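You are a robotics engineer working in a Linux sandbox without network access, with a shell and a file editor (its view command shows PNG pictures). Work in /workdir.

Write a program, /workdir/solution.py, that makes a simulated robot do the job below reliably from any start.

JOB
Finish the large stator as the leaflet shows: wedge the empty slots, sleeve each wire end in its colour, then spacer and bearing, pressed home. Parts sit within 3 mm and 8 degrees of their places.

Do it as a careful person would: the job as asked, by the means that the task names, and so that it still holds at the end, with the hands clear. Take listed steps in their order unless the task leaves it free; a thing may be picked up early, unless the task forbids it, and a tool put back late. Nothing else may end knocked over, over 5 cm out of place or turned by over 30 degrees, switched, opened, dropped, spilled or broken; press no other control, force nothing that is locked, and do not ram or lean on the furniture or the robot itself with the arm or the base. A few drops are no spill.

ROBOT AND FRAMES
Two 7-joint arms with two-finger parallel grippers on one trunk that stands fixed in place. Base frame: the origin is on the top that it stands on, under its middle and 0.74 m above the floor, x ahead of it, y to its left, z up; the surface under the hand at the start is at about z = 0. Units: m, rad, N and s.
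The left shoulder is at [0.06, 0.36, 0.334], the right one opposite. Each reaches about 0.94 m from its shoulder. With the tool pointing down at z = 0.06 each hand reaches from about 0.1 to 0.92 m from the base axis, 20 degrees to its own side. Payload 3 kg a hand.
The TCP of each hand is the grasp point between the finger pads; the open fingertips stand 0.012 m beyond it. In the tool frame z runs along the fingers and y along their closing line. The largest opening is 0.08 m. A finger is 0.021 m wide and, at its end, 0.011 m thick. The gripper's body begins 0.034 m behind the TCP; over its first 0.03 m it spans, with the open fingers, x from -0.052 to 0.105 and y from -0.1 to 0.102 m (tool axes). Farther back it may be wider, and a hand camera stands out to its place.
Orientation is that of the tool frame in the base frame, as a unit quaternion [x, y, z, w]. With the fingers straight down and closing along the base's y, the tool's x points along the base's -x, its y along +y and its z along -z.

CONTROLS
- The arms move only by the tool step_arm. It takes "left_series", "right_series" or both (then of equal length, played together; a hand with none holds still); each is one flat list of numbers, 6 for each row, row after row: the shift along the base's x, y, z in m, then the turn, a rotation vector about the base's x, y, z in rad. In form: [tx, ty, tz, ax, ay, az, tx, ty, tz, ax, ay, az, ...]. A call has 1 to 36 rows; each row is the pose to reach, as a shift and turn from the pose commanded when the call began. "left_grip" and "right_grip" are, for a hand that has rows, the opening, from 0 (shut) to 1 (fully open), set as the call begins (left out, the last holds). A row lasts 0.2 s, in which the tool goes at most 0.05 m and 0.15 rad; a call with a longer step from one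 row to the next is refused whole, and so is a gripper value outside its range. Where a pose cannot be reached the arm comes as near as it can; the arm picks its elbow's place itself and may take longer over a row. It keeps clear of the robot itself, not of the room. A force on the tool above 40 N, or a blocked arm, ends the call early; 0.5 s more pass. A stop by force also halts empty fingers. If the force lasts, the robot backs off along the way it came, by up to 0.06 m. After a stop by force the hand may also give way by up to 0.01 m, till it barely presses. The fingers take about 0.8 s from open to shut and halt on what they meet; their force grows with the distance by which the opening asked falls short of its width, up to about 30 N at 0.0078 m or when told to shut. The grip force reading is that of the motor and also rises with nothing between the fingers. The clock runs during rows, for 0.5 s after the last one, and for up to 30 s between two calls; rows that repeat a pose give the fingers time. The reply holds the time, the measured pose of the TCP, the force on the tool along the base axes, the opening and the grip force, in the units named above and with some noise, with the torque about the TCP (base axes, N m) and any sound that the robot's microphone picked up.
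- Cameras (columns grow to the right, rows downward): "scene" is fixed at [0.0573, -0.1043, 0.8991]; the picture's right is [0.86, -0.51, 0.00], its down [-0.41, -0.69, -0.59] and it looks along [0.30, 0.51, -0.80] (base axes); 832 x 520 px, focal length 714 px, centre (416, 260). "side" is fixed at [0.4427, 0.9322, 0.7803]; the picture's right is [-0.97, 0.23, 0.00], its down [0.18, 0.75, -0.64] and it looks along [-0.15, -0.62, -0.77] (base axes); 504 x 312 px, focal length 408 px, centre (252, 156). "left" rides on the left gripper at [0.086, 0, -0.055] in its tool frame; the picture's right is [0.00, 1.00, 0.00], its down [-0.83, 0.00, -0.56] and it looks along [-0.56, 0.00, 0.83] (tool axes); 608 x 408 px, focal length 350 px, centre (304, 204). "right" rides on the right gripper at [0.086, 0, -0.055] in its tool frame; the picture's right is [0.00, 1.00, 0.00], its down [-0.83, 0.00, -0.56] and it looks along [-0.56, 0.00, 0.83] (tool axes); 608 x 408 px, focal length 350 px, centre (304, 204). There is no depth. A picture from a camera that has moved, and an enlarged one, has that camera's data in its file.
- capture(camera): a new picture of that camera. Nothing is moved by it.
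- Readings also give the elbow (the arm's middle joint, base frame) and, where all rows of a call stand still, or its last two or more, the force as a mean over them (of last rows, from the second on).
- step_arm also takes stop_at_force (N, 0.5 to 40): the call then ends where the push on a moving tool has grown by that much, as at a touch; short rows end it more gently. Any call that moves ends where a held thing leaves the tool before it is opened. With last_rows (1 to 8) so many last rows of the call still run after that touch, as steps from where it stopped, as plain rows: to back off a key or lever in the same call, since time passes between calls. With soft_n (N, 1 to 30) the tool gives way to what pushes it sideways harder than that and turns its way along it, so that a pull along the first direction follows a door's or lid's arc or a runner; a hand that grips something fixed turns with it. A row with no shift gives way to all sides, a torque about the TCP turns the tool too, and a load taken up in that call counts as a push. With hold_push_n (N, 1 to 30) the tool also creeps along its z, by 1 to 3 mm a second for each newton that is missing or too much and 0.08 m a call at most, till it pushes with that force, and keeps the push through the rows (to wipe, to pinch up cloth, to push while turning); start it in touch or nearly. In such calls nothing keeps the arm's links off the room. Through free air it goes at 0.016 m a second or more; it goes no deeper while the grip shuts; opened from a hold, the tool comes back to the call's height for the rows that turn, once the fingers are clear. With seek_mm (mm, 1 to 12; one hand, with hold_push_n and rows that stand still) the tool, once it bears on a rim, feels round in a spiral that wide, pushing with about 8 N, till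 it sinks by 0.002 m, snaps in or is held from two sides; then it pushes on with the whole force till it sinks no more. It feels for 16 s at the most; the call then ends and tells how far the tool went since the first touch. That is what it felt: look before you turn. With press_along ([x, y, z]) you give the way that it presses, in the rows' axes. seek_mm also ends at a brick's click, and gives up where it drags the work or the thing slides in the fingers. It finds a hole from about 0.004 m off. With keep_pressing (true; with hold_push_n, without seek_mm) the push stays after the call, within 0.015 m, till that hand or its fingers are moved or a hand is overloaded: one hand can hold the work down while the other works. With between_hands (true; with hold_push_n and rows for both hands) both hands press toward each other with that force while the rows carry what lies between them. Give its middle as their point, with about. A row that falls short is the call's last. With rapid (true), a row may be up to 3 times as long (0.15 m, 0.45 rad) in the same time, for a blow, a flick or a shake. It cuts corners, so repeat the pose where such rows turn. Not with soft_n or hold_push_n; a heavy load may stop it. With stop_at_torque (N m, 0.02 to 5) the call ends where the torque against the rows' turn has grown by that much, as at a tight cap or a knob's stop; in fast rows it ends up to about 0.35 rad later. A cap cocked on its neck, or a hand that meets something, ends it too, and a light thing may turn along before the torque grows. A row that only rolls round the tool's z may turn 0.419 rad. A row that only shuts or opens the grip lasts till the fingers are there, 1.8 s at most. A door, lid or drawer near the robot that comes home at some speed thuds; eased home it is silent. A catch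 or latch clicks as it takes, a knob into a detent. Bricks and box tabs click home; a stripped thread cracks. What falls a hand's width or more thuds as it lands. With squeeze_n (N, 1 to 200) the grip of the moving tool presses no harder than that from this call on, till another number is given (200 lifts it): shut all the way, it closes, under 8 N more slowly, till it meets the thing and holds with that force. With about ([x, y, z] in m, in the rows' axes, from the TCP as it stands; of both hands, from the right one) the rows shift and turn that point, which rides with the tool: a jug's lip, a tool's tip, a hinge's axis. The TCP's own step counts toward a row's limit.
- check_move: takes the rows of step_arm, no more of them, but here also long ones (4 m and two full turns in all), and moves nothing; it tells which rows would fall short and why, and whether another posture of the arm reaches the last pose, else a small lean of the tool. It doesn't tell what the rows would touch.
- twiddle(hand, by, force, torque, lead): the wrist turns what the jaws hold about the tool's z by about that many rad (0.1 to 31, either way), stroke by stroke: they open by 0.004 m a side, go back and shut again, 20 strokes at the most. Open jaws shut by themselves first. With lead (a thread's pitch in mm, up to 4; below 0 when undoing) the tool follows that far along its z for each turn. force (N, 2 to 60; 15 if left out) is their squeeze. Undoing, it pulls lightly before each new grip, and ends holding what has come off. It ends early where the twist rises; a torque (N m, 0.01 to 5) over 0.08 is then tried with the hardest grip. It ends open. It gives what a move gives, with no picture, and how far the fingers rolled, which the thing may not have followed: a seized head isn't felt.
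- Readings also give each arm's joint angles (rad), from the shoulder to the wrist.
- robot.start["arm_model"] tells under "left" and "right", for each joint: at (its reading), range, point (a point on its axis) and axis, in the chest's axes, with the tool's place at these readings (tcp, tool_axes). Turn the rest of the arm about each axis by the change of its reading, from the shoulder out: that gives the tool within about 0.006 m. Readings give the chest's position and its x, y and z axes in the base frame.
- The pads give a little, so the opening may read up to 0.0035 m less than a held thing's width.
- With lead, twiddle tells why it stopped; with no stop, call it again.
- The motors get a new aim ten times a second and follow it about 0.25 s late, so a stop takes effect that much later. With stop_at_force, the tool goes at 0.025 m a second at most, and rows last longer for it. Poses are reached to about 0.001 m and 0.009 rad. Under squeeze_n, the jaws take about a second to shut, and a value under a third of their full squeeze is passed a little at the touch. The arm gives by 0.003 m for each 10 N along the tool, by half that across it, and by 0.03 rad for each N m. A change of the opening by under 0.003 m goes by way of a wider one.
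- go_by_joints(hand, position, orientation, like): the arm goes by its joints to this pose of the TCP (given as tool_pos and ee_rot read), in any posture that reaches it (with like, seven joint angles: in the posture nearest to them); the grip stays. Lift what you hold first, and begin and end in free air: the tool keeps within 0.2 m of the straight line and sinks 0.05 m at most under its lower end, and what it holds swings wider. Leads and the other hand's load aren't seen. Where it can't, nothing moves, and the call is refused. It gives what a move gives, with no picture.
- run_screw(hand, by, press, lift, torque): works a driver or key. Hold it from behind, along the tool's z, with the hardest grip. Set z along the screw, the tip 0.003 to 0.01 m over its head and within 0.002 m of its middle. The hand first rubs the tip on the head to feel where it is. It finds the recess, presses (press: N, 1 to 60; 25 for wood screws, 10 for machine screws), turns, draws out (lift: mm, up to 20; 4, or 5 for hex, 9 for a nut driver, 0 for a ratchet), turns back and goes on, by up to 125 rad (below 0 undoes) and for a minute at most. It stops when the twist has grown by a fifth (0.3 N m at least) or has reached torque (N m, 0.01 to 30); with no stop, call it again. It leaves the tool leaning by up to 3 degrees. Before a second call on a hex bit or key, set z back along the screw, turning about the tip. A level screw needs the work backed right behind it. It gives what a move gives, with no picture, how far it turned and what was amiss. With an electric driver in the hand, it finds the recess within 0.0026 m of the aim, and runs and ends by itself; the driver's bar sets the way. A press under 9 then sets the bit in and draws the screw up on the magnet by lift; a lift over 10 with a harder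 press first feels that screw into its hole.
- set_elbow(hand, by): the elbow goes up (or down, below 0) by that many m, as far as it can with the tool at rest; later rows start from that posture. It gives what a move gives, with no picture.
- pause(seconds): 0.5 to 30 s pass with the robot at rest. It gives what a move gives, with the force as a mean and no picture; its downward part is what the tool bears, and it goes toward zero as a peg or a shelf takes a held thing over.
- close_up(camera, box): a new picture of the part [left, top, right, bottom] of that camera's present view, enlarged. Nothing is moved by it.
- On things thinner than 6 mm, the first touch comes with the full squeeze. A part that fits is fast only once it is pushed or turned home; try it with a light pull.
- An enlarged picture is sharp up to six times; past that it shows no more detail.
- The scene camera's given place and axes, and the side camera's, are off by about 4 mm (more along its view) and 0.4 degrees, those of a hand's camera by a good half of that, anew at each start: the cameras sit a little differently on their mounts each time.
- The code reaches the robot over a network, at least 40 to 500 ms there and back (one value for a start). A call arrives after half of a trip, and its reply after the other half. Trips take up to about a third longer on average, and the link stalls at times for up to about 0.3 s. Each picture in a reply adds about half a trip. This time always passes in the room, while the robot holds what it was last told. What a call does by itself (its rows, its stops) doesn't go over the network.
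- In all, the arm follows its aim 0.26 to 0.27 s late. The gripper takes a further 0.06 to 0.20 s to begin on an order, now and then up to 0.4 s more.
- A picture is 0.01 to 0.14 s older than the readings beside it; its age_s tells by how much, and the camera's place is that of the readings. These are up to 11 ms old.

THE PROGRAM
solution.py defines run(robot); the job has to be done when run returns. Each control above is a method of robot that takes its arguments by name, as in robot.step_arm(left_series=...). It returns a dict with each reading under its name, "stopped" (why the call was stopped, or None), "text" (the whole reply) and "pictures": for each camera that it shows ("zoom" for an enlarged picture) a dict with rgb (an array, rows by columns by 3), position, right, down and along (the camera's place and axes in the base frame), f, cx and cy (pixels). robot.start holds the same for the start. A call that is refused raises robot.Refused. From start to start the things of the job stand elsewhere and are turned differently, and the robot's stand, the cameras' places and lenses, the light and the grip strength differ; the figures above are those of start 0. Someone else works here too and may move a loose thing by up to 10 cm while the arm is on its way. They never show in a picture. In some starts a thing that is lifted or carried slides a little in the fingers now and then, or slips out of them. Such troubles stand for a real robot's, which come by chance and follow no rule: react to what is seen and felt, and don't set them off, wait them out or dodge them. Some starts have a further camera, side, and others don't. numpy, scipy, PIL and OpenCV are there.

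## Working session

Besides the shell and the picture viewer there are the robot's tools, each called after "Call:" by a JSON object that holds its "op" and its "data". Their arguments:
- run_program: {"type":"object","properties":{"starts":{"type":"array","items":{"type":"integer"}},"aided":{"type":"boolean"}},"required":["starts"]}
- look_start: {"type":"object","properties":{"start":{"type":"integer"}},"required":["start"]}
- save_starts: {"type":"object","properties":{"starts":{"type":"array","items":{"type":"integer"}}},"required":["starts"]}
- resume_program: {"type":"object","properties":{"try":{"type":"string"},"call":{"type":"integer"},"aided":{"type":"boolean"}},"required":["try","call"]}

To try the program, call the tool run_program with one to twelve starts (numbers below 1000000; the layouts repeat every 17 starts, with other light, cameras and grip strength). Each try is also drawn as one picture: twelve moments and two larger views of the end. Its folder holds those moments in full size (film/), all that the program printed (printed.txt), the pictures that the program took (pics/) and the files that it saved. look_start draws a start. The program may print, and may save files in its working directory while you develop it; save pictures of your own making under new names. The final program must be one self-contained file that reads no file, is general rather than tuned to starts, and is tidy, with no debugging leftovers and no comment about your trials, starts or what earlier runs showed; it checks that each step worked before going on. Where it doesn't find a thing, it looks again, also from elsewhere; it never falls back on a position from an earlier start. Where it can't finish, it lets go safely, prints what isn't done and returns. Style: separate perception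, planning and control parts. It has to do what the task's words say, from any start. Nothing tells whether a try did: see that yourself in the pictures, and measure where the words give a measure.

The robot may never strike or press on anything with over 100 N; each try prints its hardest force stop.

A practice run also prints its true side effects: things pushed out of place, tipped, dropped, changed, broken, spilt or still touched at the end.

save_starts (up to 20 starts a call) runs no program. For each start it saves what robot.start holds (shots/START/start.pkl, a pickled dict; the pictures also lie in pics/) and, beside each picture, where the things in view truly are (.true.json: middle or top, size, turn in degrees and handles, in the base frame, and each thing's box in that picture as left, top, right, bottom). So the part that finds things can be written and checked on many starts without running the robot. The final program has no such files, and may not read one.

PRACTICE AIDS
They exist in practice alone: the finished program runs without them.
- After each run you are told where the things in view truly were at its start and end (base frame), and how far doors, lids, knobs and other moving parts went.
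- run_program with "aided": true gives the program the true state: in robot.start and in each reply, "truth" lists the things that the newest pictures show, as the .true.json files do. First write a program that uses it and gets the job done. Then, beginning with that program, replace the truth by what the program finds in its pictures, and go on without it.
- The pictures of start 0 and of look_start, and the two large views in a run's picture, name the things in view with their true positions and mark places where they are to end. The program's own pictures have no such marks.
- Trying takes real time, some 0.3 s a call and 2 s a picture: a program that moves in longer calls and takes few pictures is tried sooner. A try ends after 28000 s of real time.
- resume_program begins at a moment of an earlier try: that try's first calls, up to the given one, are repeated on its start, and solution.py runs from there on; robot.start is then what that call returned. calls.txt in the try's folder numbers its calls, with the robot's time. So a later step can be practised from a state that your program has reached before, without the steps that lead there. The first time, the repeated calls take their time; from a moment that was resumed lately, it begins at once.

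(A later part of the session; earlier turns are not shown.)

```bash
cd /workdir; wc -l src/*.py; cat dev/b.sh; cat src/00_head.py src/10_picture.py
```

```text
  179 src/00_head.py
  242 src/10_picture.py
  157 src/20_find.py
  178 src/25_measure.py
  517 src/30_plan.py
  151 src/40_control.py
  367 src/50_job.py
   49 src/90_debug.py
 1840 total
#!/bin/bash
# dev/b.sh [python lines appended]
cd /workdir; cat src/*.py > solution.py; for a in "$@"; do echo "$a" >> solution.py; done; python3 -m py_compile solution.py && echo built
"""Finish the large stator: wedges, then sleeves, then spacer and bearing.

Perception finds the things by colour from above and measures them by their
edges from close by.  Planning picks hand, grasp and arm posture for each part.
Control moves the arms, and the job at the end ties the three together.

Units are m, rad and N.  A pose is a 4 x 4 matrix in the base frame.
"""
from collections import Counter
from dataclasses import dataclass, field, replace
from itertools import permutations

import cv2
import numpy as np
from scipy.optimize import least_squares
from scipy.sparse.csgraph import dijkstra
from scipy.spatial.distance import cdist
from scipy.spatial.transform import Rotation

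MM = 1e-3
DEG = np.pi / 180
HANDS = ('left', 'right')


class Setback(Exception):
    """A step did not work; the message tells what was seen or felt."""


class Slip(Setback):
    """The held part has left the fingers."""


# ==========================================================================
# Geometry and the things of the job
# ==========================================================================

def pose(place=(0, 0, 0), axes=np.eye(3)):
    result = np.eye(4)
    result[:3, :3], result[:3, 3] = axes, place
    return result


def shift(x=0.0, y=0.0, z=0.0):
    return pose((x, y, z))


def turn(x=0.0, y=0.0, z=0.0):
    return pose(axes=Rotation.from_rotvec([x, y, z]).as_matrix())


def nudge(step):
    """The pose for a shift and a rotation vector, six numbers in all."""
    return shift(*step[:3]) @ turn(*step[3:6])


def rotation_between(old, new):
    return Rotation.from_matrix(new[..., :3, :3] @ np.swapaxes(old[..., :3, :3], -1, -2)).as_rotvec()


def carried(frame, points):
    return points @ frame[:3, :3].T + frame[:3, 3]


def yawed(frame, yaw):
    """The frame turned about the upright through its origin."""
    return pose(frame[:3, 3], turn(z=yaw)[:3, :3] @ frame[:3, :3])


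def grid(*axes):
    return np.stack(np.meshgrid(*axes, indexing='ij'), -1).reshape(-1, len(axes))


def span(reach, step):
    count = round(reach / step)
    return np.arange(-count, count + 1) * step


@dataclass(frozen=True)
class Shape:
    """A kind of part.  Its frame lies in its top face, with z up and y along its width."""
    name: str
    length: float
    width: float
    thickness: float
    bore: float
    bevel: float       # of its rims, or the length of a wedge's point
    stored: float      # height of its top where it waits
    hold: float        # the TCP grips it this far above its top
    radius: float      # of its seat, from the stator's axis
    entry: float       # height at which its foot meets the seat
    caught: float      # with its foot this far in, the seat guides it
    release: float     # height of its top when it is let go
    home: float        # height of its top when it is home
    straddle: float    # opening of the fingertips that press it home


WEDGE = Shape('wedge', *np.array([28, 11.4, 3.2, 0, 3.5, 34, 3, 55.5, 68, 4.5, 90, 73, 0]) * MM)
SLEEVE = Shape('sleeve', *np.array([32, 6.6, 6.6, 3.4, 0, 46, -2, 36, 115, 8, 110, 110, 4.5]) * MM)
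SPACER = Shape('spacer', *np.array([12, 22, 22, 12.4, 0.75, 12, 3, 0, 113.3, 1.2, 95, 89, 16]) * MM)
BEARING = Shape('bearing', *np.array([10, 32, 32, 12.2, 0.5, 10, 4.5, 0, 113.3, 1.2, 103, 99, 16]) * MM)
RINGS = (SPACER, BEARING)
SLEEVE_COLOURS = ('black', 'red', 'yellow', 'blue')

STATOR_RADIUS, RIM_TOP, WINDING_TOP, COLLAR_TOP = np.array([62.5, 65, 74, 77.5]) * MM
SLOT_ANGLES = np.arange(12) * 30 * DEG
WIRE_ANGLES = (45 + 90 * np.arange(4)) * DEG
NEST_DEPTH, NEST_WIDTH, NEST_TOP = np.array([114, 148, 10]) * MM
RACK_LENGTH, RACK_WIDTH, RACK_TOP, PEG_TOP = np.array([160, 44, 16, 28]) * MM
RACK_STATIONS = np.array([-60, -20, 20, 60]) * MM
LEAFLET_WIDTH, LEAFLET_HEIGHT, LEAFLET_LEAN, LEAFLET_DEPTH = 0.42, 0.265, 0.138, 0.193


def box_round(frame, shape, margin=0.0):
    """The corners of a box round a part at this pose."""
    x, y = shape.thickness / 2 + margin, shape.width / 2 + margin
    return carried(frame, grid([-x, x], [-y, y], [-shape.length - margin, margin]))


def box_distance(u, v, half_u, half_v):
    return np.maximum(np.abs(u) - half_u, np.abs(v) - half_v)


def gap(one, other):
    """The level distance between two poses."""
    return np.linalg.norm(one[:2, 3] - other[:2, 3])


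@dataclass(eq=False)
class Part:
    shape: Shape
    colour: str
    pose: np.ndarray

    @property
    def upright(self):
        return abs(self.pose[2, 2]) > 0.7

    @property
    def middle(self):
        return self.pose @ shift(z=-self.shape.length / 2)


@dataclass(eq=False)
class Seat:
    """A place on the stator that wants a part.  It is 'empty', or the part is 'on' it, or 'home'."""
    shape: Shape
    colour: str
    angle: float
    state: str = 'empty'

    def pose(self, stator, top):
        return stator @ turn(z=self.angle) @ shift(self.shape.radius, 0, top)

    def __str__(self):
        if self.shape is WEDGE:
            return f'wedge at {self.angle / DEG:.0f} degrees'
        return f'{self.colour} {self.shape.name}'


@dataclass
class Scene:
    """What is known of the table.  The frames of stator, leaflet and racks lie in its top."""
    stator: np.ndarray = None
    leaflet: np.ndarray = None
    racks: list = field(default_factory=list)
    parts: list = field(default_factory=list)
    seats: list = field(default_factory=list)
    spots: list = field(default_factory=list)

    def ground(self, points):
        """The height of the table, nest, rack or stator under these points."""
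        x, y, _ = np.moveaxis(carried(np.linalg.inv(self.stator), points), -1, 0)
        height = NEST_TOP * (box_distance(x, y, NEST_DEPTH / 2, NEST_WIDTH / 2) < 0)
        for rack in self.racks:
            u, v, _ = np.moveaxis(carried(np.linalg.inv(rack), points), -1, 0)
            height = np.where(box_distance(u, v, RACK_LENGTH / 2, RACK_WIDTH / 2) < 0, RACK_TOP, height)
        return np.where(np.hypot(x, y) < STATOR_RADIUS, WINDING_TOP, height)


# ==========================================================================
# Perception: pictures, colours and edges
# ==========================================================================

# Limits of log(red / green) and log(blue / green) in white light.
TINTS = {
    'table': ((-0.40, -0.36), (-0.08, -0.06)),
    'wood': ((0.10, -0.72), (0.46, -0.26)),
    'copper': ((0.42, -0.70), (0.95, -0.08)),
    'brass': ((-0.15, -1.80), (0.36, -0.36)),
    'steel': ((-0.08, -0.16), (0.20, 0.14)),
    'white': ((-0.08, -0.27), (0.22, 0.14)),
    'black': ((-0.15, -0.32), (0.30, 0.20)),
    'red': ((0.72, -0.90), (4.00, 0.40)),
    'yellow': ((-0.05, -4.00), (0.50, -0.76)),
    'blue': ((-3.00, 0.24), (0.16, 3.00)),
}
TABLE_TINT = np.array([-0.18, -0.19])
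GLARE = 225


def camera_pose(data):
    axes = np.array([data['right'], data['down'], data['along']]).T
    return pose(data['position'], Rotation.from_matrix(axes).as_matrix())


def tint_of(rgb):
    level = np.log(np.maximum(rgb, 0) + 4)
    return level[..., [0, 2]] - level[..., [1]]


class Picture:
    """A picture with its camera.  The mount corrects the camera's given pose."""

    def __init__(self, data, mount=np.eye(4), cast=np.zeros(2)):
        self.rgb = cv2.GaussianBlur(np.asarray(data['rgb'], np.float32), (0, 0), 0.8)
        self.given = camera_pose(data)
        self.camera = self.given @ mount
        self.focal = data['f']
        self.centre = np.array([data['cx'], data['cy']]) - 0.5
        self.cast = cast
        self.brightness = np.median(self.rgb[::8, ::8].max(-1))
        self.tensors = {}

    def project(self, points):
        local = (points - self.camera[:3, 3]) @ self.camera[:3, :3]
        return self.centre + self.focal * local[..., :2] / np.maximum(local[..., 2:], MM)

    def scale(self, points):
        """Pixels per metre at these points."""
        return self.focal / np.maximum((points - self.camera[:3, 3]) @ self.camera[:3, 2], MM)

    def shows(self, points, border=2):
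        pixels = self.project(points)
        return ((pixels >= border) & (pixels < np.array(self.rgb.shape[1::-1]) - border)).all(-1)

    def sample(self, image, points):
        pixels = np.atleast_2d(self.project(points)).astype(np.float32)
        pixels = pixels.reshape(-1, *pixels.shape[-2:])
        values = cv2.remap(image, pixels[..., 0], pixels[..., 1], cv2.INTER_LINEAR)
        return values.reshape(points.shape[:-1] + image.shape[2:])

    def balance(self):
        """Take the colour cast from the green table, which fills most of an overview."""
        tint = tint_of(self.rgb[::4, ::4]).reshape(-1, 2)
        green = (tint < [-0.03, 0.03]).all(1)
        self.cast = np.median(tint[green if green.any() else ~green], 0) - TABLE_TINT

    def is_colour(self, colour, points):
        """For each point, 1 where the picture shows this colour there, else 0."""
        rgb = self.sample(self.rgb, points)
        tint, (low, high) = tint_of(rgb) - self.cast, TINTS[colour]
        found = ((tint > low) & (tint < high)).all(-1)
        if colour == 'black':
            found &= rgb.max(-1) < 0.72 * self.brightness
        if colour in ('white', 'steel'):
            found = (found & (rgb.max(-1) > 0.5 * self.brightness)) | (rgb.min(-1) > GLARE)
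        if colour == 'brass':
            found |= rgb[..., :2].min(-1) > 0.8 * GLARE
        return (found & self.shows(points)).astype(np.float32)

    def normals(self, edges):
        pixels = self.project(edges[:, :3])
        along = self.project(edges[:, :3] + 0.1 * MM * edges[:, 3:]) - pixels
        along /= np.linalg.norm(along, axis=1, keepdims=True) + 1e-12
        return pixels, along, along[:, ::-1] * [-1, 1]

    def tensor(self, blur):
        """The products of the picture's gradients, blurred over that many pixels."""
        if blur not in self.tensors:
            gx, gy = cv2.Sobel(self.rgb, -1, 1, 0) / 8, cv2.Sobel(self.rgb, -1, 0, 1) / 8
            products = np.dstack([(gx * gx).sum(2), (gx * gy).sum(2), (gy * gy).sum(2)])
            self.tensors[blur] = cv2.GaussianBlur(products, (0, 0), blur)
        return self.tensors[blur]

    def edge_scores(self, edges, offsets, blur):
        """How well the picture's edges run along the model's, from -1 to 1, at each offset."""
        tensor = self.tensor(max(0.7, round(2 * blur * np.median(self.scale(edges[:, :3]))) / 2))
        nx, ny = self.normals(edges)[2].T
        xx, xy, yy = np.moveaxis(self.sample(tensor, edges[None, :, :3] + offsets[:, None]), -1, 0)
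        across = xx * nx * nx + 2 * xy * nx * ny + yy * ny * ny
        return ((2 * across - xx - yy) / (xx + yy + 20)).mean(1)

    def find_edges(self, edges, reach):
        """The strongest edge across each model edge: which were found, their pixels and normals."""
        pixels, along, across = self.normals(edges)
        radius = np.ceil(np.clip(reach * np.median(self.scale(edges[:, :3])), 2, 60))
        steps, profile = span(radius + 1, 0.5), 0
        for aside in (-1.5, 0, 1.5):
            at = (pixels[:, None] + steps[:, None] * across[:, None] + aside * along[:, None]).astype(np.float32)
            profile = profile + cv2.remap(self.rgb, at[..., 0], at[..., 1], cv2.INTER_CUBIC) / 3
        slope = np.linalg.norm(profile[:, 2:] - profile[:, :-2], axis=2)
        peak = slope.argmax(1)
        inner = np.clip(peak, 1, slope.shape[1] - 2)
        before, top, after = (slope[np.arange(len(peak)), inner + k] for k in (-1, 0, 1))
        offset = steps[inner + 1] + 0.25 * (before - after) / np.minimum(before - 2 * top + after, -1e-6)
        found = self.shows(edges[:, :3], radius + 3) & (peak == inner) & (top > 4)
        return found, (pixels + offset[:, None] * across)[found], across[found]


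# Edge models are rows of a point and the edge's direction there.

def line(start, end, count=6):
    start, end = np.array(start, float), np.array(end, float)
    points = start + np.linspace(0.15, 0.85, count)[:, None] * (end - start)
    return np.c_[points, np.tile((end - start) / np.linalg.norm(end - start), (count, 1))]


def arc(centre, radius, count=24, first=0.0, last=2 * np.pi):
    angle = np.linspace(first, last, count, endpoint=False)
    cos, sin, zero = np.cos(angle), np.sin(angle), np.zeros(count)
    return np.c_[np.array(centre) + radius * np.c_[cos, sin, zero], -sin, cos, zero]


def rectangle(x, half_x, half_y, z):
    return np.vstack([line((x + s * half_x, -half_y, z), (x + s * half_x, half_y, z)) for s in (-1, 1)]
                     + [line((x - half_x, s * half_y, z), (x + half_x, s * half_y, z), 3) for s in (-1, 1)])


def placed(frame, edges):
    return np.c_[carried(frame, edges[:, :3]), edges[:, 3:] @ frame[:3, :3].T]


def stator_edges():
    """The rim, the wedges that it comes with, the liners of the other slots, and the collars."""
    rim = arc((0, 0, RIM_TOP), STATOR_RADIUS, 8, 5 * DEG, 28 * DEG)
    wedge = rectangle(WEDGE.radius, 1.62 * MM, 5.8 * MM, WEDGE.home)
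    slit = [line((58.5 * MM, y, RIM_TOP), (62 * MM, y, RIM_TOP), 3) for y in (-1.46 * MM, 1.46 * MM)]
    liner = np.vstack([rectangle(52.1 * MM, 1.5 * MM, 6.17 * MM, WEDGE.entry)] + slit)
    collar = arc((SLEEVE.radius, 0, COLLAR_TOP), 4.97 * MM)
    return np.vstack([placed(turn(z=a), np.vstack([rim, wedge if k % 3 else liner]))
                      for k, a in enumerate(SLOT_ANGLES)] + [placed(turn(z=a), collar) for a in WIRE_ANGLES])


def wedge_edges(eye, depth):
    """The outline of a wedge as seen from the eye (in its frame).  Where it is sunk in, its top counts too."""
    x, y = WEDGE.thickness / 2, WEDGE.width / 2
    corners = grid([-x, x], [-y, y], [0, -min(depth, WEDGE.length - WEDGE.bevel)])
    if depth == WEDGE.length:
        corners = np.vstack([corners, grid([-0.65 * MM, 0.65 * MM], [-4.2 * MM, 4.2 * MM], [-depth])])
    sight = (corners - eye) @ np.linalg.svd([corners.mean(0) - eye])[2].T
    flat = np.float32(sight[:, 1:] / sight[:, :1] * np.linalg.norm(eye))
    hull = cv2.convexHull(flat, returnPoints=False).ravel()
    sides = [(a, b) for a, b in zip(hull, np.roll(hull, 1)) if depth == WEDGE.length or corners[a, 2] != corners[b, 2]]
    edges = [line(corners[a], corners[b], int(np.clip(np.linalg.norm(flat[a] - flat[b]) / MM, 2, 12))) for a, b in sides]
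    return np.vstack(edges if depth == WEDGE.length else edges + [rectangle(0, x, y, 0)])


def tube_edges(shape, eye):
    """The edges of a sleeve or ring that show from the eye (in its frame)."""
    outer, inner, bevel = shape.width / 2, shape.bore / 2, shape.bevel
    off_axis, near = np.linalg.norm(eye[:2]), np.arctan2(eye[1], eye[0])
    aside = np.arccos(outer / max(off_axis, 1.01 * outer))
    front, back = (near - aside, near + aside), (near + aside, near - aside + 2 * np.pi)
    inset = bevel * (eye[2] < off_axis)      # seen from low down, the flat faces hide the bevels
    edges = [arc((0, 0, -bevel), outer, 18, *front), arc((0, 0, bevel - inset - shape.length), outer - inset, 14, *front)]
    if eye[2] > 0:
        edges += [arc((0, 0, inset - bevel), outer - inset, 18, *back),
                  arc((0, 0, inset - bevel), inner + inset, 12, *front), arc((0, 0, -bevel), inner, 12, *back)]
    count = int(np.clip(shape.length / outer * 3, 4, 16))
    flanks = [(outer * np.cos(angle), outer * np.sin(angle)) for angle in front]
    return np.vstack(edges + [line((*flank, -bevel), (*flank, bevel - shape.length), count) for flank in flanks])


def edge_score(picture, edges):
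    return picture.edge_scores(edges, np.zeros((1, 3)), 0.15 * MM)[0]


def fit_edges(pictures, model, sigma, reaches, first=0.0):
    """The numbers, with a prior of that sigma about zero, that lay model(numbers, picture) on the edges."""
    sigma = np.asarray(sigma)
    numbers = np.zeros(len(sigma)) + first
    for reach in reaches:
        targets = [picture.find_edges(model(numbers, picture), reach) for picture in pictures]

        def gaps(trial):
            result = []
            for picture, (found, pixels, across) in zip(pictures, targets):
                points = model(trial, picture)[found, :3]
                result.append(((picture.project(points) - pixels) * across).sum(1) / picture.scale(points))
            return np.concatenate(result)

        gap = gaps(numbers)
        slopes = np.array([(gaps(numbers + 1e-5 * unit) - gap) / 1e-5 for unit in np.eye(len(sigma))]).T
        step = np.zeros(len(sigma))
        for _ in range(8):
            left = gap + slopes @ step
            weight = 1 / (1 + (left / max(reach / 5, 0.08 * MM)) ** 2) / (0.2 * MM) ** 2
            step -= np.linalg.solve(slopes.T @ (slopes * weight[:, None]) + np.diag(sigma ** -2),
                                    slopes.T @ (weight * left) + (numbers + step) / sigma ** 2)
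        numbers = numbers + step
    return numbers


# Views map pictures to the edges, in a thing's own frame, that each should show of it.

def best(candidates):
    """Of (score, thing) pairs, the one with the highest score."""
    return max(candidates, key=lambda candidate: candidate[0])


def search_shifts(views, frame, offsets, blur):
    """The best (score, pose) among these shifts of the frame."""
    scores = np.mean([picture.edge_scores(placed(frame, edges), offsets, blur) for picture, edges in views.items()], 0)
    return scores.max(), shift(*offsets[scores.argmax()]) @ frame


def search_level(views, frame, reach, step, yaws=(0.0,)):
    """The best (score, pose) among level shifts and turns of the frame."""
    offsets = grid(span(reach, step), span(reach, step), [0.0])
    return best(search_shifts(views, yawed(frame, yaw), offsets, 0.4 * step) for yaw in yaws)


def refine(views, frame, sigma, reaches=(1.2 * MM, 0.8 * MM, 0.5 * MM, 0.4 * MM)):
    """The (score, pose) after a fit with these priors: for shifts in the base's axes, and turns in the frame's."""
    def moved(numbers):
        return shift(*numbers[:3]) @ frame @ turn(*numbers[3:])

    fitted = moved(fit_edges(list(views), lambda numbers, picture: placed(moved(numbers), views[picture]), sigma, reaches))
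    return np.mean([edge_score(picture, placed(fitted, edges)) for picture, edges in views.items()]), fitted
```

```bash
cd /workdir; cat src/20_find.py
```

```text
# ==========================================================================
# Perception: the things of the job
# ==========================================================================

FIXED = 1e-6           # the prior of a number that is not to be fitted
GOOD_STATOR = 0.35     # the least edge score of the stator
WORK_RADIUS = 0.45     # the parts are sought this far round the stator


def ring_distance(u, v, inner, outer):
    return np.abs(np.hypot(u, v) - (inner + outer) / 2) - (outer - inner) / 2


def match_shape(picture, colour, height, distance, size, step, yaws=(0.0,), count=4, scene=None):
    """The best places (score, pose) where a colour fills a level shape and not its surroundings.

    distance(u, v) is the signed distance from the shape's outline; size bounds the shape.
    With a scene, the height is that over its ground, and only the green table round the stator counts.
    """
    xs, ys = np.arange(0.0, 0.75, step), np.arange(-0.45, 0.90, step)
    points = grid(xs, ys, [height]).reshape(len(xs), len(ys), 3)
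    if scene is not None:
        points[..., 2] += scene.ground(points)
    seen = picture.is_colour(colour, points)
    x, y = np.meshgrid(span(size + 8 * step, step), span(size + 8 * step, step), indexing='ij')
    scores, best_yaw = np.full(seen.shape, -np.inf), np.zeros(seen.shape)
    for yaw in yaws:
        away = distance(x * np.cos(yaw) + y * np.sin(yaw), y * np.cos(yaw) - x * np.sin(yaw)) / step
        inside, around = away < 0, (away > 1.5) & (away < 7)
        score = cv2.filter2D(seen, -1, inside / inside.sum() - around / around.sum(), borderType=cv2.BORDER_CONSTANT)
        best_yaw[score > scores] = yaw
        scores = np.maximum(scores, score)
    if scene is not None:
        away = np.linalg.norm(points[..., :2] - scene.stator[:2, 3], axis=-1)
        table = np.maximum(picture.is_colour('table', points), points[..., 2] > height)
        scores -= 0.5 * away
        scores[(away > WORK_RADIUS) | (cv2.blur(table, x.shape) < 0.25)] = -np.inf
        if scene.leaflet is not None:
            u, v, _ = np.moveaxis(carried(np.linalg.inv(scene.leaflet), points), -1, 0)
            scores[(u > 0) & (np.abs(v) < LEAFLET_WIDTH / 2)] = -np.inf
    matches = []
    for _ in range(count):
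        i, j = np.unravel_index(scores.argmax(), scores.shape)
        matches.append((scores[i, j], shift(xs[i], ys[j], points[i, j, 2] - height) @ turn(z=best_yaw[i, j])))
        scores[np.hypot(*np.meshgrid(xs - xs[i], ys - ys[j], indexing='ij')) < size] = -np.inf
    return matches


def find_stator(picture):
    """The large stator: a copper ring whose rim, wedges and collars lie as in the model."""
    matches = match_shape(picture, 'copper', WINDING_TOP, lambda u, v: ring_distance(u, v, 24 * MM, 49 * MM),
                          50 * MM, 2 * MM)
    views = {picture: stator_edges()[::2]}
    score, frame = best(search_level(views, frame, 6 * MM, MM, span(45 * DEG, 3 * DEG)) for _, frame in matches)
    log('stator score',round(score,2)) #DBG
    return frame if score > GOOD_STATOR else None


def find_leaflet(picture, stator):
    """The middle of the foot of the leaflet behind the stator, with x pointing into it."""
    def table_round_foot(u, v):
        inward = np.minimum(u, LEAFLET_WIDTH / 2 - np.abs(v))
        return np.where((u > 16 * MM) | (inward < -16 * MM), np.nan, inward)

    matches = match_shape(picture, 'table', 0.0, table_round_foot, LEAFLET_WIDTH / 2 + 20 * MM, 3 * MM,
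                          span(40 * DEG, 1.5 * DEG), 3)
    0 and log('leaflet',[(round(s,2),f[:2,3].round(3)) for s,f in matches]) #DBG
    matches = [frame for score, frame in matches
               if score > 0.6 and carried(np.linalg.inv(frame), stator[:3, 3])[0] < -STATOR_RADIUS]
    return min(matches, key=lambda frame: gap(frame, stator), default=None)


def colour_share(picture, part):
    """The share of the part's body, or of its top if it is a ring or a standing wedge, that shows its colour."""
    shape = part.shape
    if shape in RINGS:
        points = arc((0, 0, 0), (shape.width + shape.bore) / 4)[:, :3]
    else:
        depths = np.linspace(0, 2, 3) * MM if shape is WEDGE and part.upright else np.linspace(6, 24, 7) * MM
        points = grid([0.0], span(0.15 * shape.width, 0.15 * shape.width), -depths)
    return picture.is_colour(part.colour, carried(part.pose, points)).mean()


def find_racks(picture, stator):
    """The wooden racks round the stator, and the wedges and sleeves that stand in them."""
    matches = match_shape(picture, 'wood', RACK_TOP - MM,
                          lambda u, v: box_distance(u, v, RACK_LENGTH / 2, RACK_WIDTH / 2),
                          RACK_LENGTH / 2 + 4 * MM, 2 * MM, np.arange(0, 180, 3) * DEG)
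    0 and log('racks',[(round(s,2),f[:2,3].round(3)) for s,f in matches]) #DBG
    outline = np.vstack([line((-RACK_LENGTH / 2, s * RACK_WIDTH / 2, 0), (RACK_LENGTH / 2, s * RACK_WIDTH / 2, 0), 30)
                         for s in (-1, 1)]
                        + [line((s * RACK_LENGTH / 2, -RACK_WIDTH / 2, 0), (s * RACK_LENGTH / 2, RACK_WIDTH / 2, 0), 12)
                           for s in (-1, 1)]) + [0, 0, RACK_TOP - MM, 0, 0, 0]
    racks, parts = [], []
    for score, rack in matches:
        if score < 0.55 or not 0.09 < gap(rack, stator) < WORK_RADIUS:
            continue
        _, rack = refine({picture: outline}, rack, [3 * MM, 3 * MM, FIXED, FIXED, FIXED, 3 * DEG],
                         (4 * MM, 3 * MM, 2 * MM))
        racks.append(rack)
        for station in RACK_STATIONS:
            guesses = [Part(shape, colour, rack @ shift(station + dx, dy, shape.stored))
                       for shape, colour in [(WEDGE, 'white')] + [(SLEEVE, colour) for colour in SLEEVE_COLOURS]
                       for dx, dy in grid(span(2 * MM, MM), span(2 * MM, 2 * MM))]
            shares = [colour_share(picture, guess) - 10 * gap(guess.pose, rack @ shift(station)) for guess in guesses]
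            0 and log('  station',{c:round(max(s for s,g in zip(shares,guesses) if g.colour==c),2) for c in ('white',)+SLEEVE_COLOURS}) #DBG
            if max(shares) > 0.6:
                parts.append(guesses[np.argmax(shares)])
    return racks, parts


def guess_flat(picture, scene, shape, colour):
    """Guesses at where a ring lies flat."""
    matches = match_shape(picture, colour, shape.length,
                          lambda u, v: ring_distance(u, v, shape.bore / 2 + 0.5 * MM, shape.width / 2 - 0.5 * MM),
                          shape.width / 2, MM, count=8, scene=scene)
    return [Part(shape, colour, frame @ shift(z=shape.length)) for score, frame in matches if score > 0.2]


def guess_lying(picture, scene, shape, colour):
    """Guesses at where a part lies on its side."""
    matches = match_shape(picture, colour, shape.thickness / 2,
                          lambda u, v: box_distance(u, v, shape.length / 2, shape.width / 2),
                          max(shape.length, shape.width) / 2 + 2 * MM, MM, np.arange(0, 180, 10) * DEG, 6, scene)
    log('  lying?',colour,[(round(s,2),f[:3,3].round(3)) for s,f in matches]) #DBG
    on_its_side = shift(shape.length / 2, 0, shape.thickness / 2) @ turn(y=np.pi / 2)
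    return [Part(shape, colour, frame @ on_its_side) for score, frame in matches if score > 0.2]


def find_ring(picture, scene, shape, colour):
    """The spacer or the bearing, if it lies flat on the bare table."""
    views = {picture: np.vstack([arc((0, 0, 0), shape.width / 2, 36), arc((0, 0, 0), shape.bore / 2, 24)])}
    candidates = [(0.62, None)]
    for part in guess_flat(picture, scene, shape, colour):
        score, part.pose = search_level(views, part.pose, 4 * MM, 0.5 * MM)
        if not scene.ground(carried(part.pose, views[picture][:, :3])).any():
            candidates.append((score * colour_share(picture, part), part))
    return best(candidates)[1]


def find_bare_spots(picture, stator):
    """Places near the stator where a hand's breadth of the table is bare."""
    spots = grid(span(0.25, 0.05), span(0.25, 0.05), [0.0]) + stator[:3, 3] * [1, 1, 0]
    patch = grid(span(40 * MM, 4 * MM), span(40 * MM, 4 * MM), [0.0])
    return [pose(spot) for spot in spots[picture.is_colour('table', spots[:, None] + patch).mean(1) > 0.97]]


def read_overview(picture, scene):
    """Put the leaflet, racks, waiting parts and bare spots that a picture from above shows into the scene."""
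    leaflet = find_leaflet(picture, scene.stator)
    scene.leaflet = scene.leaflet if leaflet is None else leaflet
    scene.racks, scene.parts = find_racks(picture, scene.stator)
    rings = [find_ring(picture, scene, SPACER, 'brass'), find_ring(picture, scene, BEARING, 'steel')]
    scene.parts += [ring for ring in rings if ring]
    scene.spots = find_bare_spots(picture, scene.stator)
```

```bash
cd /workdir; cat src/25_measure.py
```

```text
def calibrate(pictures, stator):
    """The stator's pose and the camera's mount, from pictures of the stator from several sides."""
    edges = stator_edges()
    stator = shift(z=-stator[2, 3]) @ stator
    sigma = np.array([10 * MM, 10 * MM, FIXED, FIXED, FIXED, 5 * DEG] + [3 * MM] * 3 + [0.3 * DEG] * 3)

    def model(numbers, picture):
        picture.camera = picture.given @ nudge(numbers[6:])
        return placed(stator @ nudge(numbers), edges)

    rough = [search_level({picture: edges[::2]}, stator, 9 * MM, 0.75 * MM, span(3 * DEG, 1.5 * DEG))[1]
             for picture in pictures]
    seen = [picture.project(carried(frame, edges[::10, :3])) for picture, frame in zip(pictures, rough)]

    def gaps(numbers):
        points = [model(numbers, picture)[::10, :3] for picture in pictures]
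        return np.concatenate([(picture.project(at) - pixels).ravel() / picture.scale(at).mean() / (3 * MM)
                               for picture, at, pixels in zip(pictures, points, seen)] + [numbers / sigma])

    numbers = least_squares(gaps, np.zeros(12), x_scale=sigma, loss='soft_l1').x
    numbers = fit_edges(pictures, model, sigma, np.array([2, 1.5, 1, 0.7, 0.5, 0.4]) * MM, numbers)
    score = min(edge_score(picture, model(numbers, picture)) for picture in pictures)
    log('calibrate',(numbers*1e3).round(2),[round(float(edge_score(p, model(numbers, p))),2) for p in pictures]) #DBG
    if score < GOOD_STATOR:
        raise Setback('the stator is not where it was seen')
    return stator @ nudge(numbers), nudge(numbers[6:])


def measure_stator(picture, stator):
    """The stator's pose from close by."""
    edges = stator_edges()
    edges = edges[picture.shows(placed(stator, edges)[:, :3], 8)]
    if len(edges) < 40:
        raise Setback('the stator is out of view')
    _, frame = search_level({picture: edges[::2]}, stator, 6 * MM, 0.75 * MM, span(4 * DEG, 2 * DEG))
    score, frame = refine({picture: edges}, frame, [MM, MM, 0.5 * MM, FIXED, FIXED, DEG])
    log('  stator',round(score,2),((frame-stator)[:3,3]*1e3).round(2),round(frame[2,3]*1e3,2),(rotation_between(stator,frame)/DEG).round(2)[2]) #DBG
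    show('stator',picture,placed(frame,edges)) #DBG
    if score < GOOD_STATOR:
        raise Setback('the stator is not where it was seen')
    return frame


def views_of(pictures, shape, frame, depth=WEDGE.length):
    """The edges that a part at this pose would show in each picture.  A wedge shows down to that depth."""
    eyes = {picture: carried(np.linalg.inv(frame), picture.camera[:3, 3]) for picture in pictures}
    return {picture: wedge_edges(eye, depth) if shape is WEDGE else tube_edges(shape, eye)
            for picture, eye in eyes.items()}


def measure_part(pictures, part):
    """The pose of a part that is about to be gripped.  With a second picture its height is measured too."""
    shape, frame, first = part.shape, part.pose, len(pictures) == 1
    depth = WEDGE.stored - RACK_TOP if part.upright else WEDGE.length
    if first:
        yaws = span(6 * DEG, 3 * DEG) if shape is WEDGE or not part.upright else (0.0,)
        _, frame = search_level(views_of(pictures, shape, frame, depth), frame, 7 * MM, 0.35 * MM, yaws)
    if part.upright:
        turns = [FIXED] * 3 if shape in RINGS else [DEG, DEG, 2 * DEG if shape is WEDGE else FIXED]
    else:
        turns = [2 * DEG, FIXED, FIXED]
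    score, frame = refine(views_of(pictures, shape, frame, depth), frame, [MM, MM, 0.05 * MM if first else MM] + turns)
    share = colour_share(pictures[0], Part(shape, part.colour, frame))
    log('  part',part.colour,round(score,2),round(share,2),((frame-part.pose)[:3,3]*1e3).round(2),(rotation_between(part.pose,frame)/DEG).round(2)) #DBG
    show('part',pictures[-1],placed(frame,views_of(pictures,shape,frame,depth)[pictures[-1]])) #DBG
    if score < 0.35 or share < 0.5:
        raise Setback('the part is not where it was seen')
    return frame


def measure_loose(pictures, guess):
    """The (score, part) that fits best near a guess.

    It may be turned, or lie end for end.  With several pictures, it may also lean, or lie nearer or
    farther along the first picture's line of sight.
    """
    shape, middle = guess.shape, guess.middle
    if len(pictures) == 1:
        offsets, leans = grid(span(7 * MM, MM), span(7 * MM, MM), [0.0]), [0.0]
    else:
        sight = middle[:3, 3] - pictures[0].camera[:3, 3]
        offsets = grid(span(3 * MM, MM), span(3 * MM, MM), span(21 * MM, 1.5 * MM))
        offsets[:, :2] += offsets[:, 2:] * sight[:2] / sight[2]
        leans = span(36 * DEG, 12 * DEG)
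    yaws = np.arange(0, 180, 30) * DEG if guess.upright else span(15 * DEG, 5 * DEG)

    def fitted(flip):
        trials = [yawed(middle, yaw) @ turn(y=lean + flip) @ shift(z=shape.length / 2) for yaw in yaws for lean in leans]
        _, frame = best(search_shifts(views_of(pictures, shape, trial), trial, offsets, 0.4 * MM) for trial in trials)
        give = FIXED if len(pictures) == 1 else 1
        sigma = [2 * MM, 2 * MM, 2 * MM * give, 4 * DEG, 6 * DEG * give, 6 * DEG * give if shape is WEDGE else FIXED]
        return refine(views_of(pictures, shape, frame), frame, sigma, np.array([1.5, 1.2, 0.8, 0.6, 0.4]) * MM)

    fits = [fitted(flip) for flip in (0, np.pi)[:1 + (shape is WEDGE)]]
    score, frame = best(fits)
    part = Part(shape, guess.colour, frame)
    share = np.mean([colour_share(picture, part) for picture in pictures])
    log('  loose',len(pictures),guess.colour,[round(s,2) for s,_ in fits],round(share,2),part.middle[:3,3].round(4),'axis',frame[:3,2].round(2),'y',frame[:3,1].round(2)) #DBG
    [show('loose',p,placed(frame,e)) for p,e in views_of(pictures,shape,frame).items()] #DBG
    part.pose = levelled(part.middle) @ shift(z=shape.length / 2)
    return score * share, part


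def levelled(frame):
    """The frame with whichever of its axes is nearly upright set quite upright."""
    axis = frame[:3, np.abs(frame[2, :3]).argmax()]
    error = np.cross(axis * np.sign(axis[2]), [0, 0, 1])
    return pose(frame[:3, 3], turn(*error)[:3, :3] @ frame[:3, :3]) if np.linalg.norm(error) < 7 * DEG else frame


def measure_held(picture, tool, part, held, opening, touched):
    """How a part that sat like this in the tool sits there now.

    Between the fingers it can slide along its length and, at a touch, swing about the line between the pads.
    """
    shape = part.shape
    pivot = shift(*carried(held, np.array([0, 0, -min(5 * MM, shape.length / 2)])))

    def moved(slide, swing, aside=0.0, lean=0.0):
        return pivot @ shift(y=aside) @ turn(lean, swing) @ np.linalg.inv(pivot) @ held @ shift(z=slide)

    def edges_at(trial):
        edges = views_of([picture], shape, tool @ trial)[picture]
        _, y, z = carried(trial, edges[:, :3]).T
        return edges[(z > 18 * MM) | (np.abs(y) < opening / 2 - 0.4 * MM)]      # the pads hide the rest

    def fitted(slide, swing):
        edges = edges_at(moved(slide, swing))
        step = fit_edges([picture], lambda numbers, _: placed(tool @ moved(*numbers + [slide, swing, 0, 0]), edges),
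                         [0.3 * MM, 2 * DEG, 0.4 * MM, 0.5 * DEG], np.array([1.0, 0.8, 0.6, 0.4]) * MM)
        found = moved(*step + [slide, swing, 0, 0])
        return edge_score(picture, placed(tool @ found, edges)), found

    slides, trials = np.arange(-6, 3 if touched else 1, 0.4) * MM, []
    for swing in span((30 if touched else 2) * DEG, DEG):
        frame = tool @ moved(0, swing)
        scores = picture.edge_scores(placed(frame, edges_at(moved(0, swing))), slides[:, None] * frame[:3, 2], 0.2 * MM)
        trials.append((scores.max(), (slides[scores.argmax()], swing)))
    unchanged, changed = fitted(0.0, 0.0), fitted(*best(trials)[1])
    score, found = best([unchanged, (changed[0] - 0.12, changed[1])])
    log('  held',part.colour,touched,*[(round(s,2),((f-held)[:3,3]*1e3).round(2),(rotation_between(held,f)/DEG).round(1)) for s,f in(unchanged,changed)]) #DBG
    show('held',picture,placed(tool@found,edges_at(found))) #DBG
    if score < 0.2:
        raise Setback('the part is not seen in the fingers')
    return found


def find_seats(pictures, stator):
    """The seats in the order of the job, with each wire's colour read from its collar."""
    def share(colour, angle):
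        points = carried(stator @ turn(z=angle), arc((SLEEVE.radius, 0, COLLAR_TOP), 4 * MM)[:, :3])
        return sum(picture.is_colour(colour, points).mean() for picture in pictures)

    shares = {colour: [share(colour, angle) for angle in WIRE_ANGLES] for colour in SLEEVE_COLOURS}
    log('collars',{c:np.round(s,1).tolist() for c,s in shares.items()}) #DBG
    colours = max(permutations(SLEEVE_COLOURS), key=lambda order: sum(shares[c][k] for k, c in enumerate(order)))
    return ([Seat(WEDGE, 'white', angle) for angle in SLOT_ANGLES[::3]]
            + [Seat(SLEEVE, colour, angle) for colour, angle in zip(colours, WIRE_ANGLES)]
            + [Seat(SPACER, 'brass', 0.0), Seat(BEARING, 'steel', 0.0)])


def seat_state(pictures, stator, seat):
    """What the pictures show of a seat.  Whether a ring is home cannot be seen."""
    shape, candidates = seat.shape, []
    play = grid(span(0.6 * MM, 0.3 * MM), span(0.6 * MM, 0.3 * MM), [0.0])
    for top in np.arange(shape.home, shape.entry + shape.length - MM, 0.5 * MM):
        frame = seat.pose(stator, top)
        views = views_of(pictures, shape, frame, min(top - shape.entry, WEDGE.length))
        share = np.mean([colour_share(picture, Part(shape, seat.colour, frame)) for picture in pictures])
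        score = share * search_shifts(views, frame, play, 0.15 * MM)[0]
        candidates.append((score, 'home' if top < shape.home + 1.2 * MM else 'on'))
    score, state = best((score * (1 if state == 'home' else 0.8), state) for score, state in candidates)
    log('  seat',seat,round(score,2),state) #DBG
    if score < (0.45 if shape is WEDGE else 0.2):
        return 'empty'
    return 'on' if shape in RINGS else state
```

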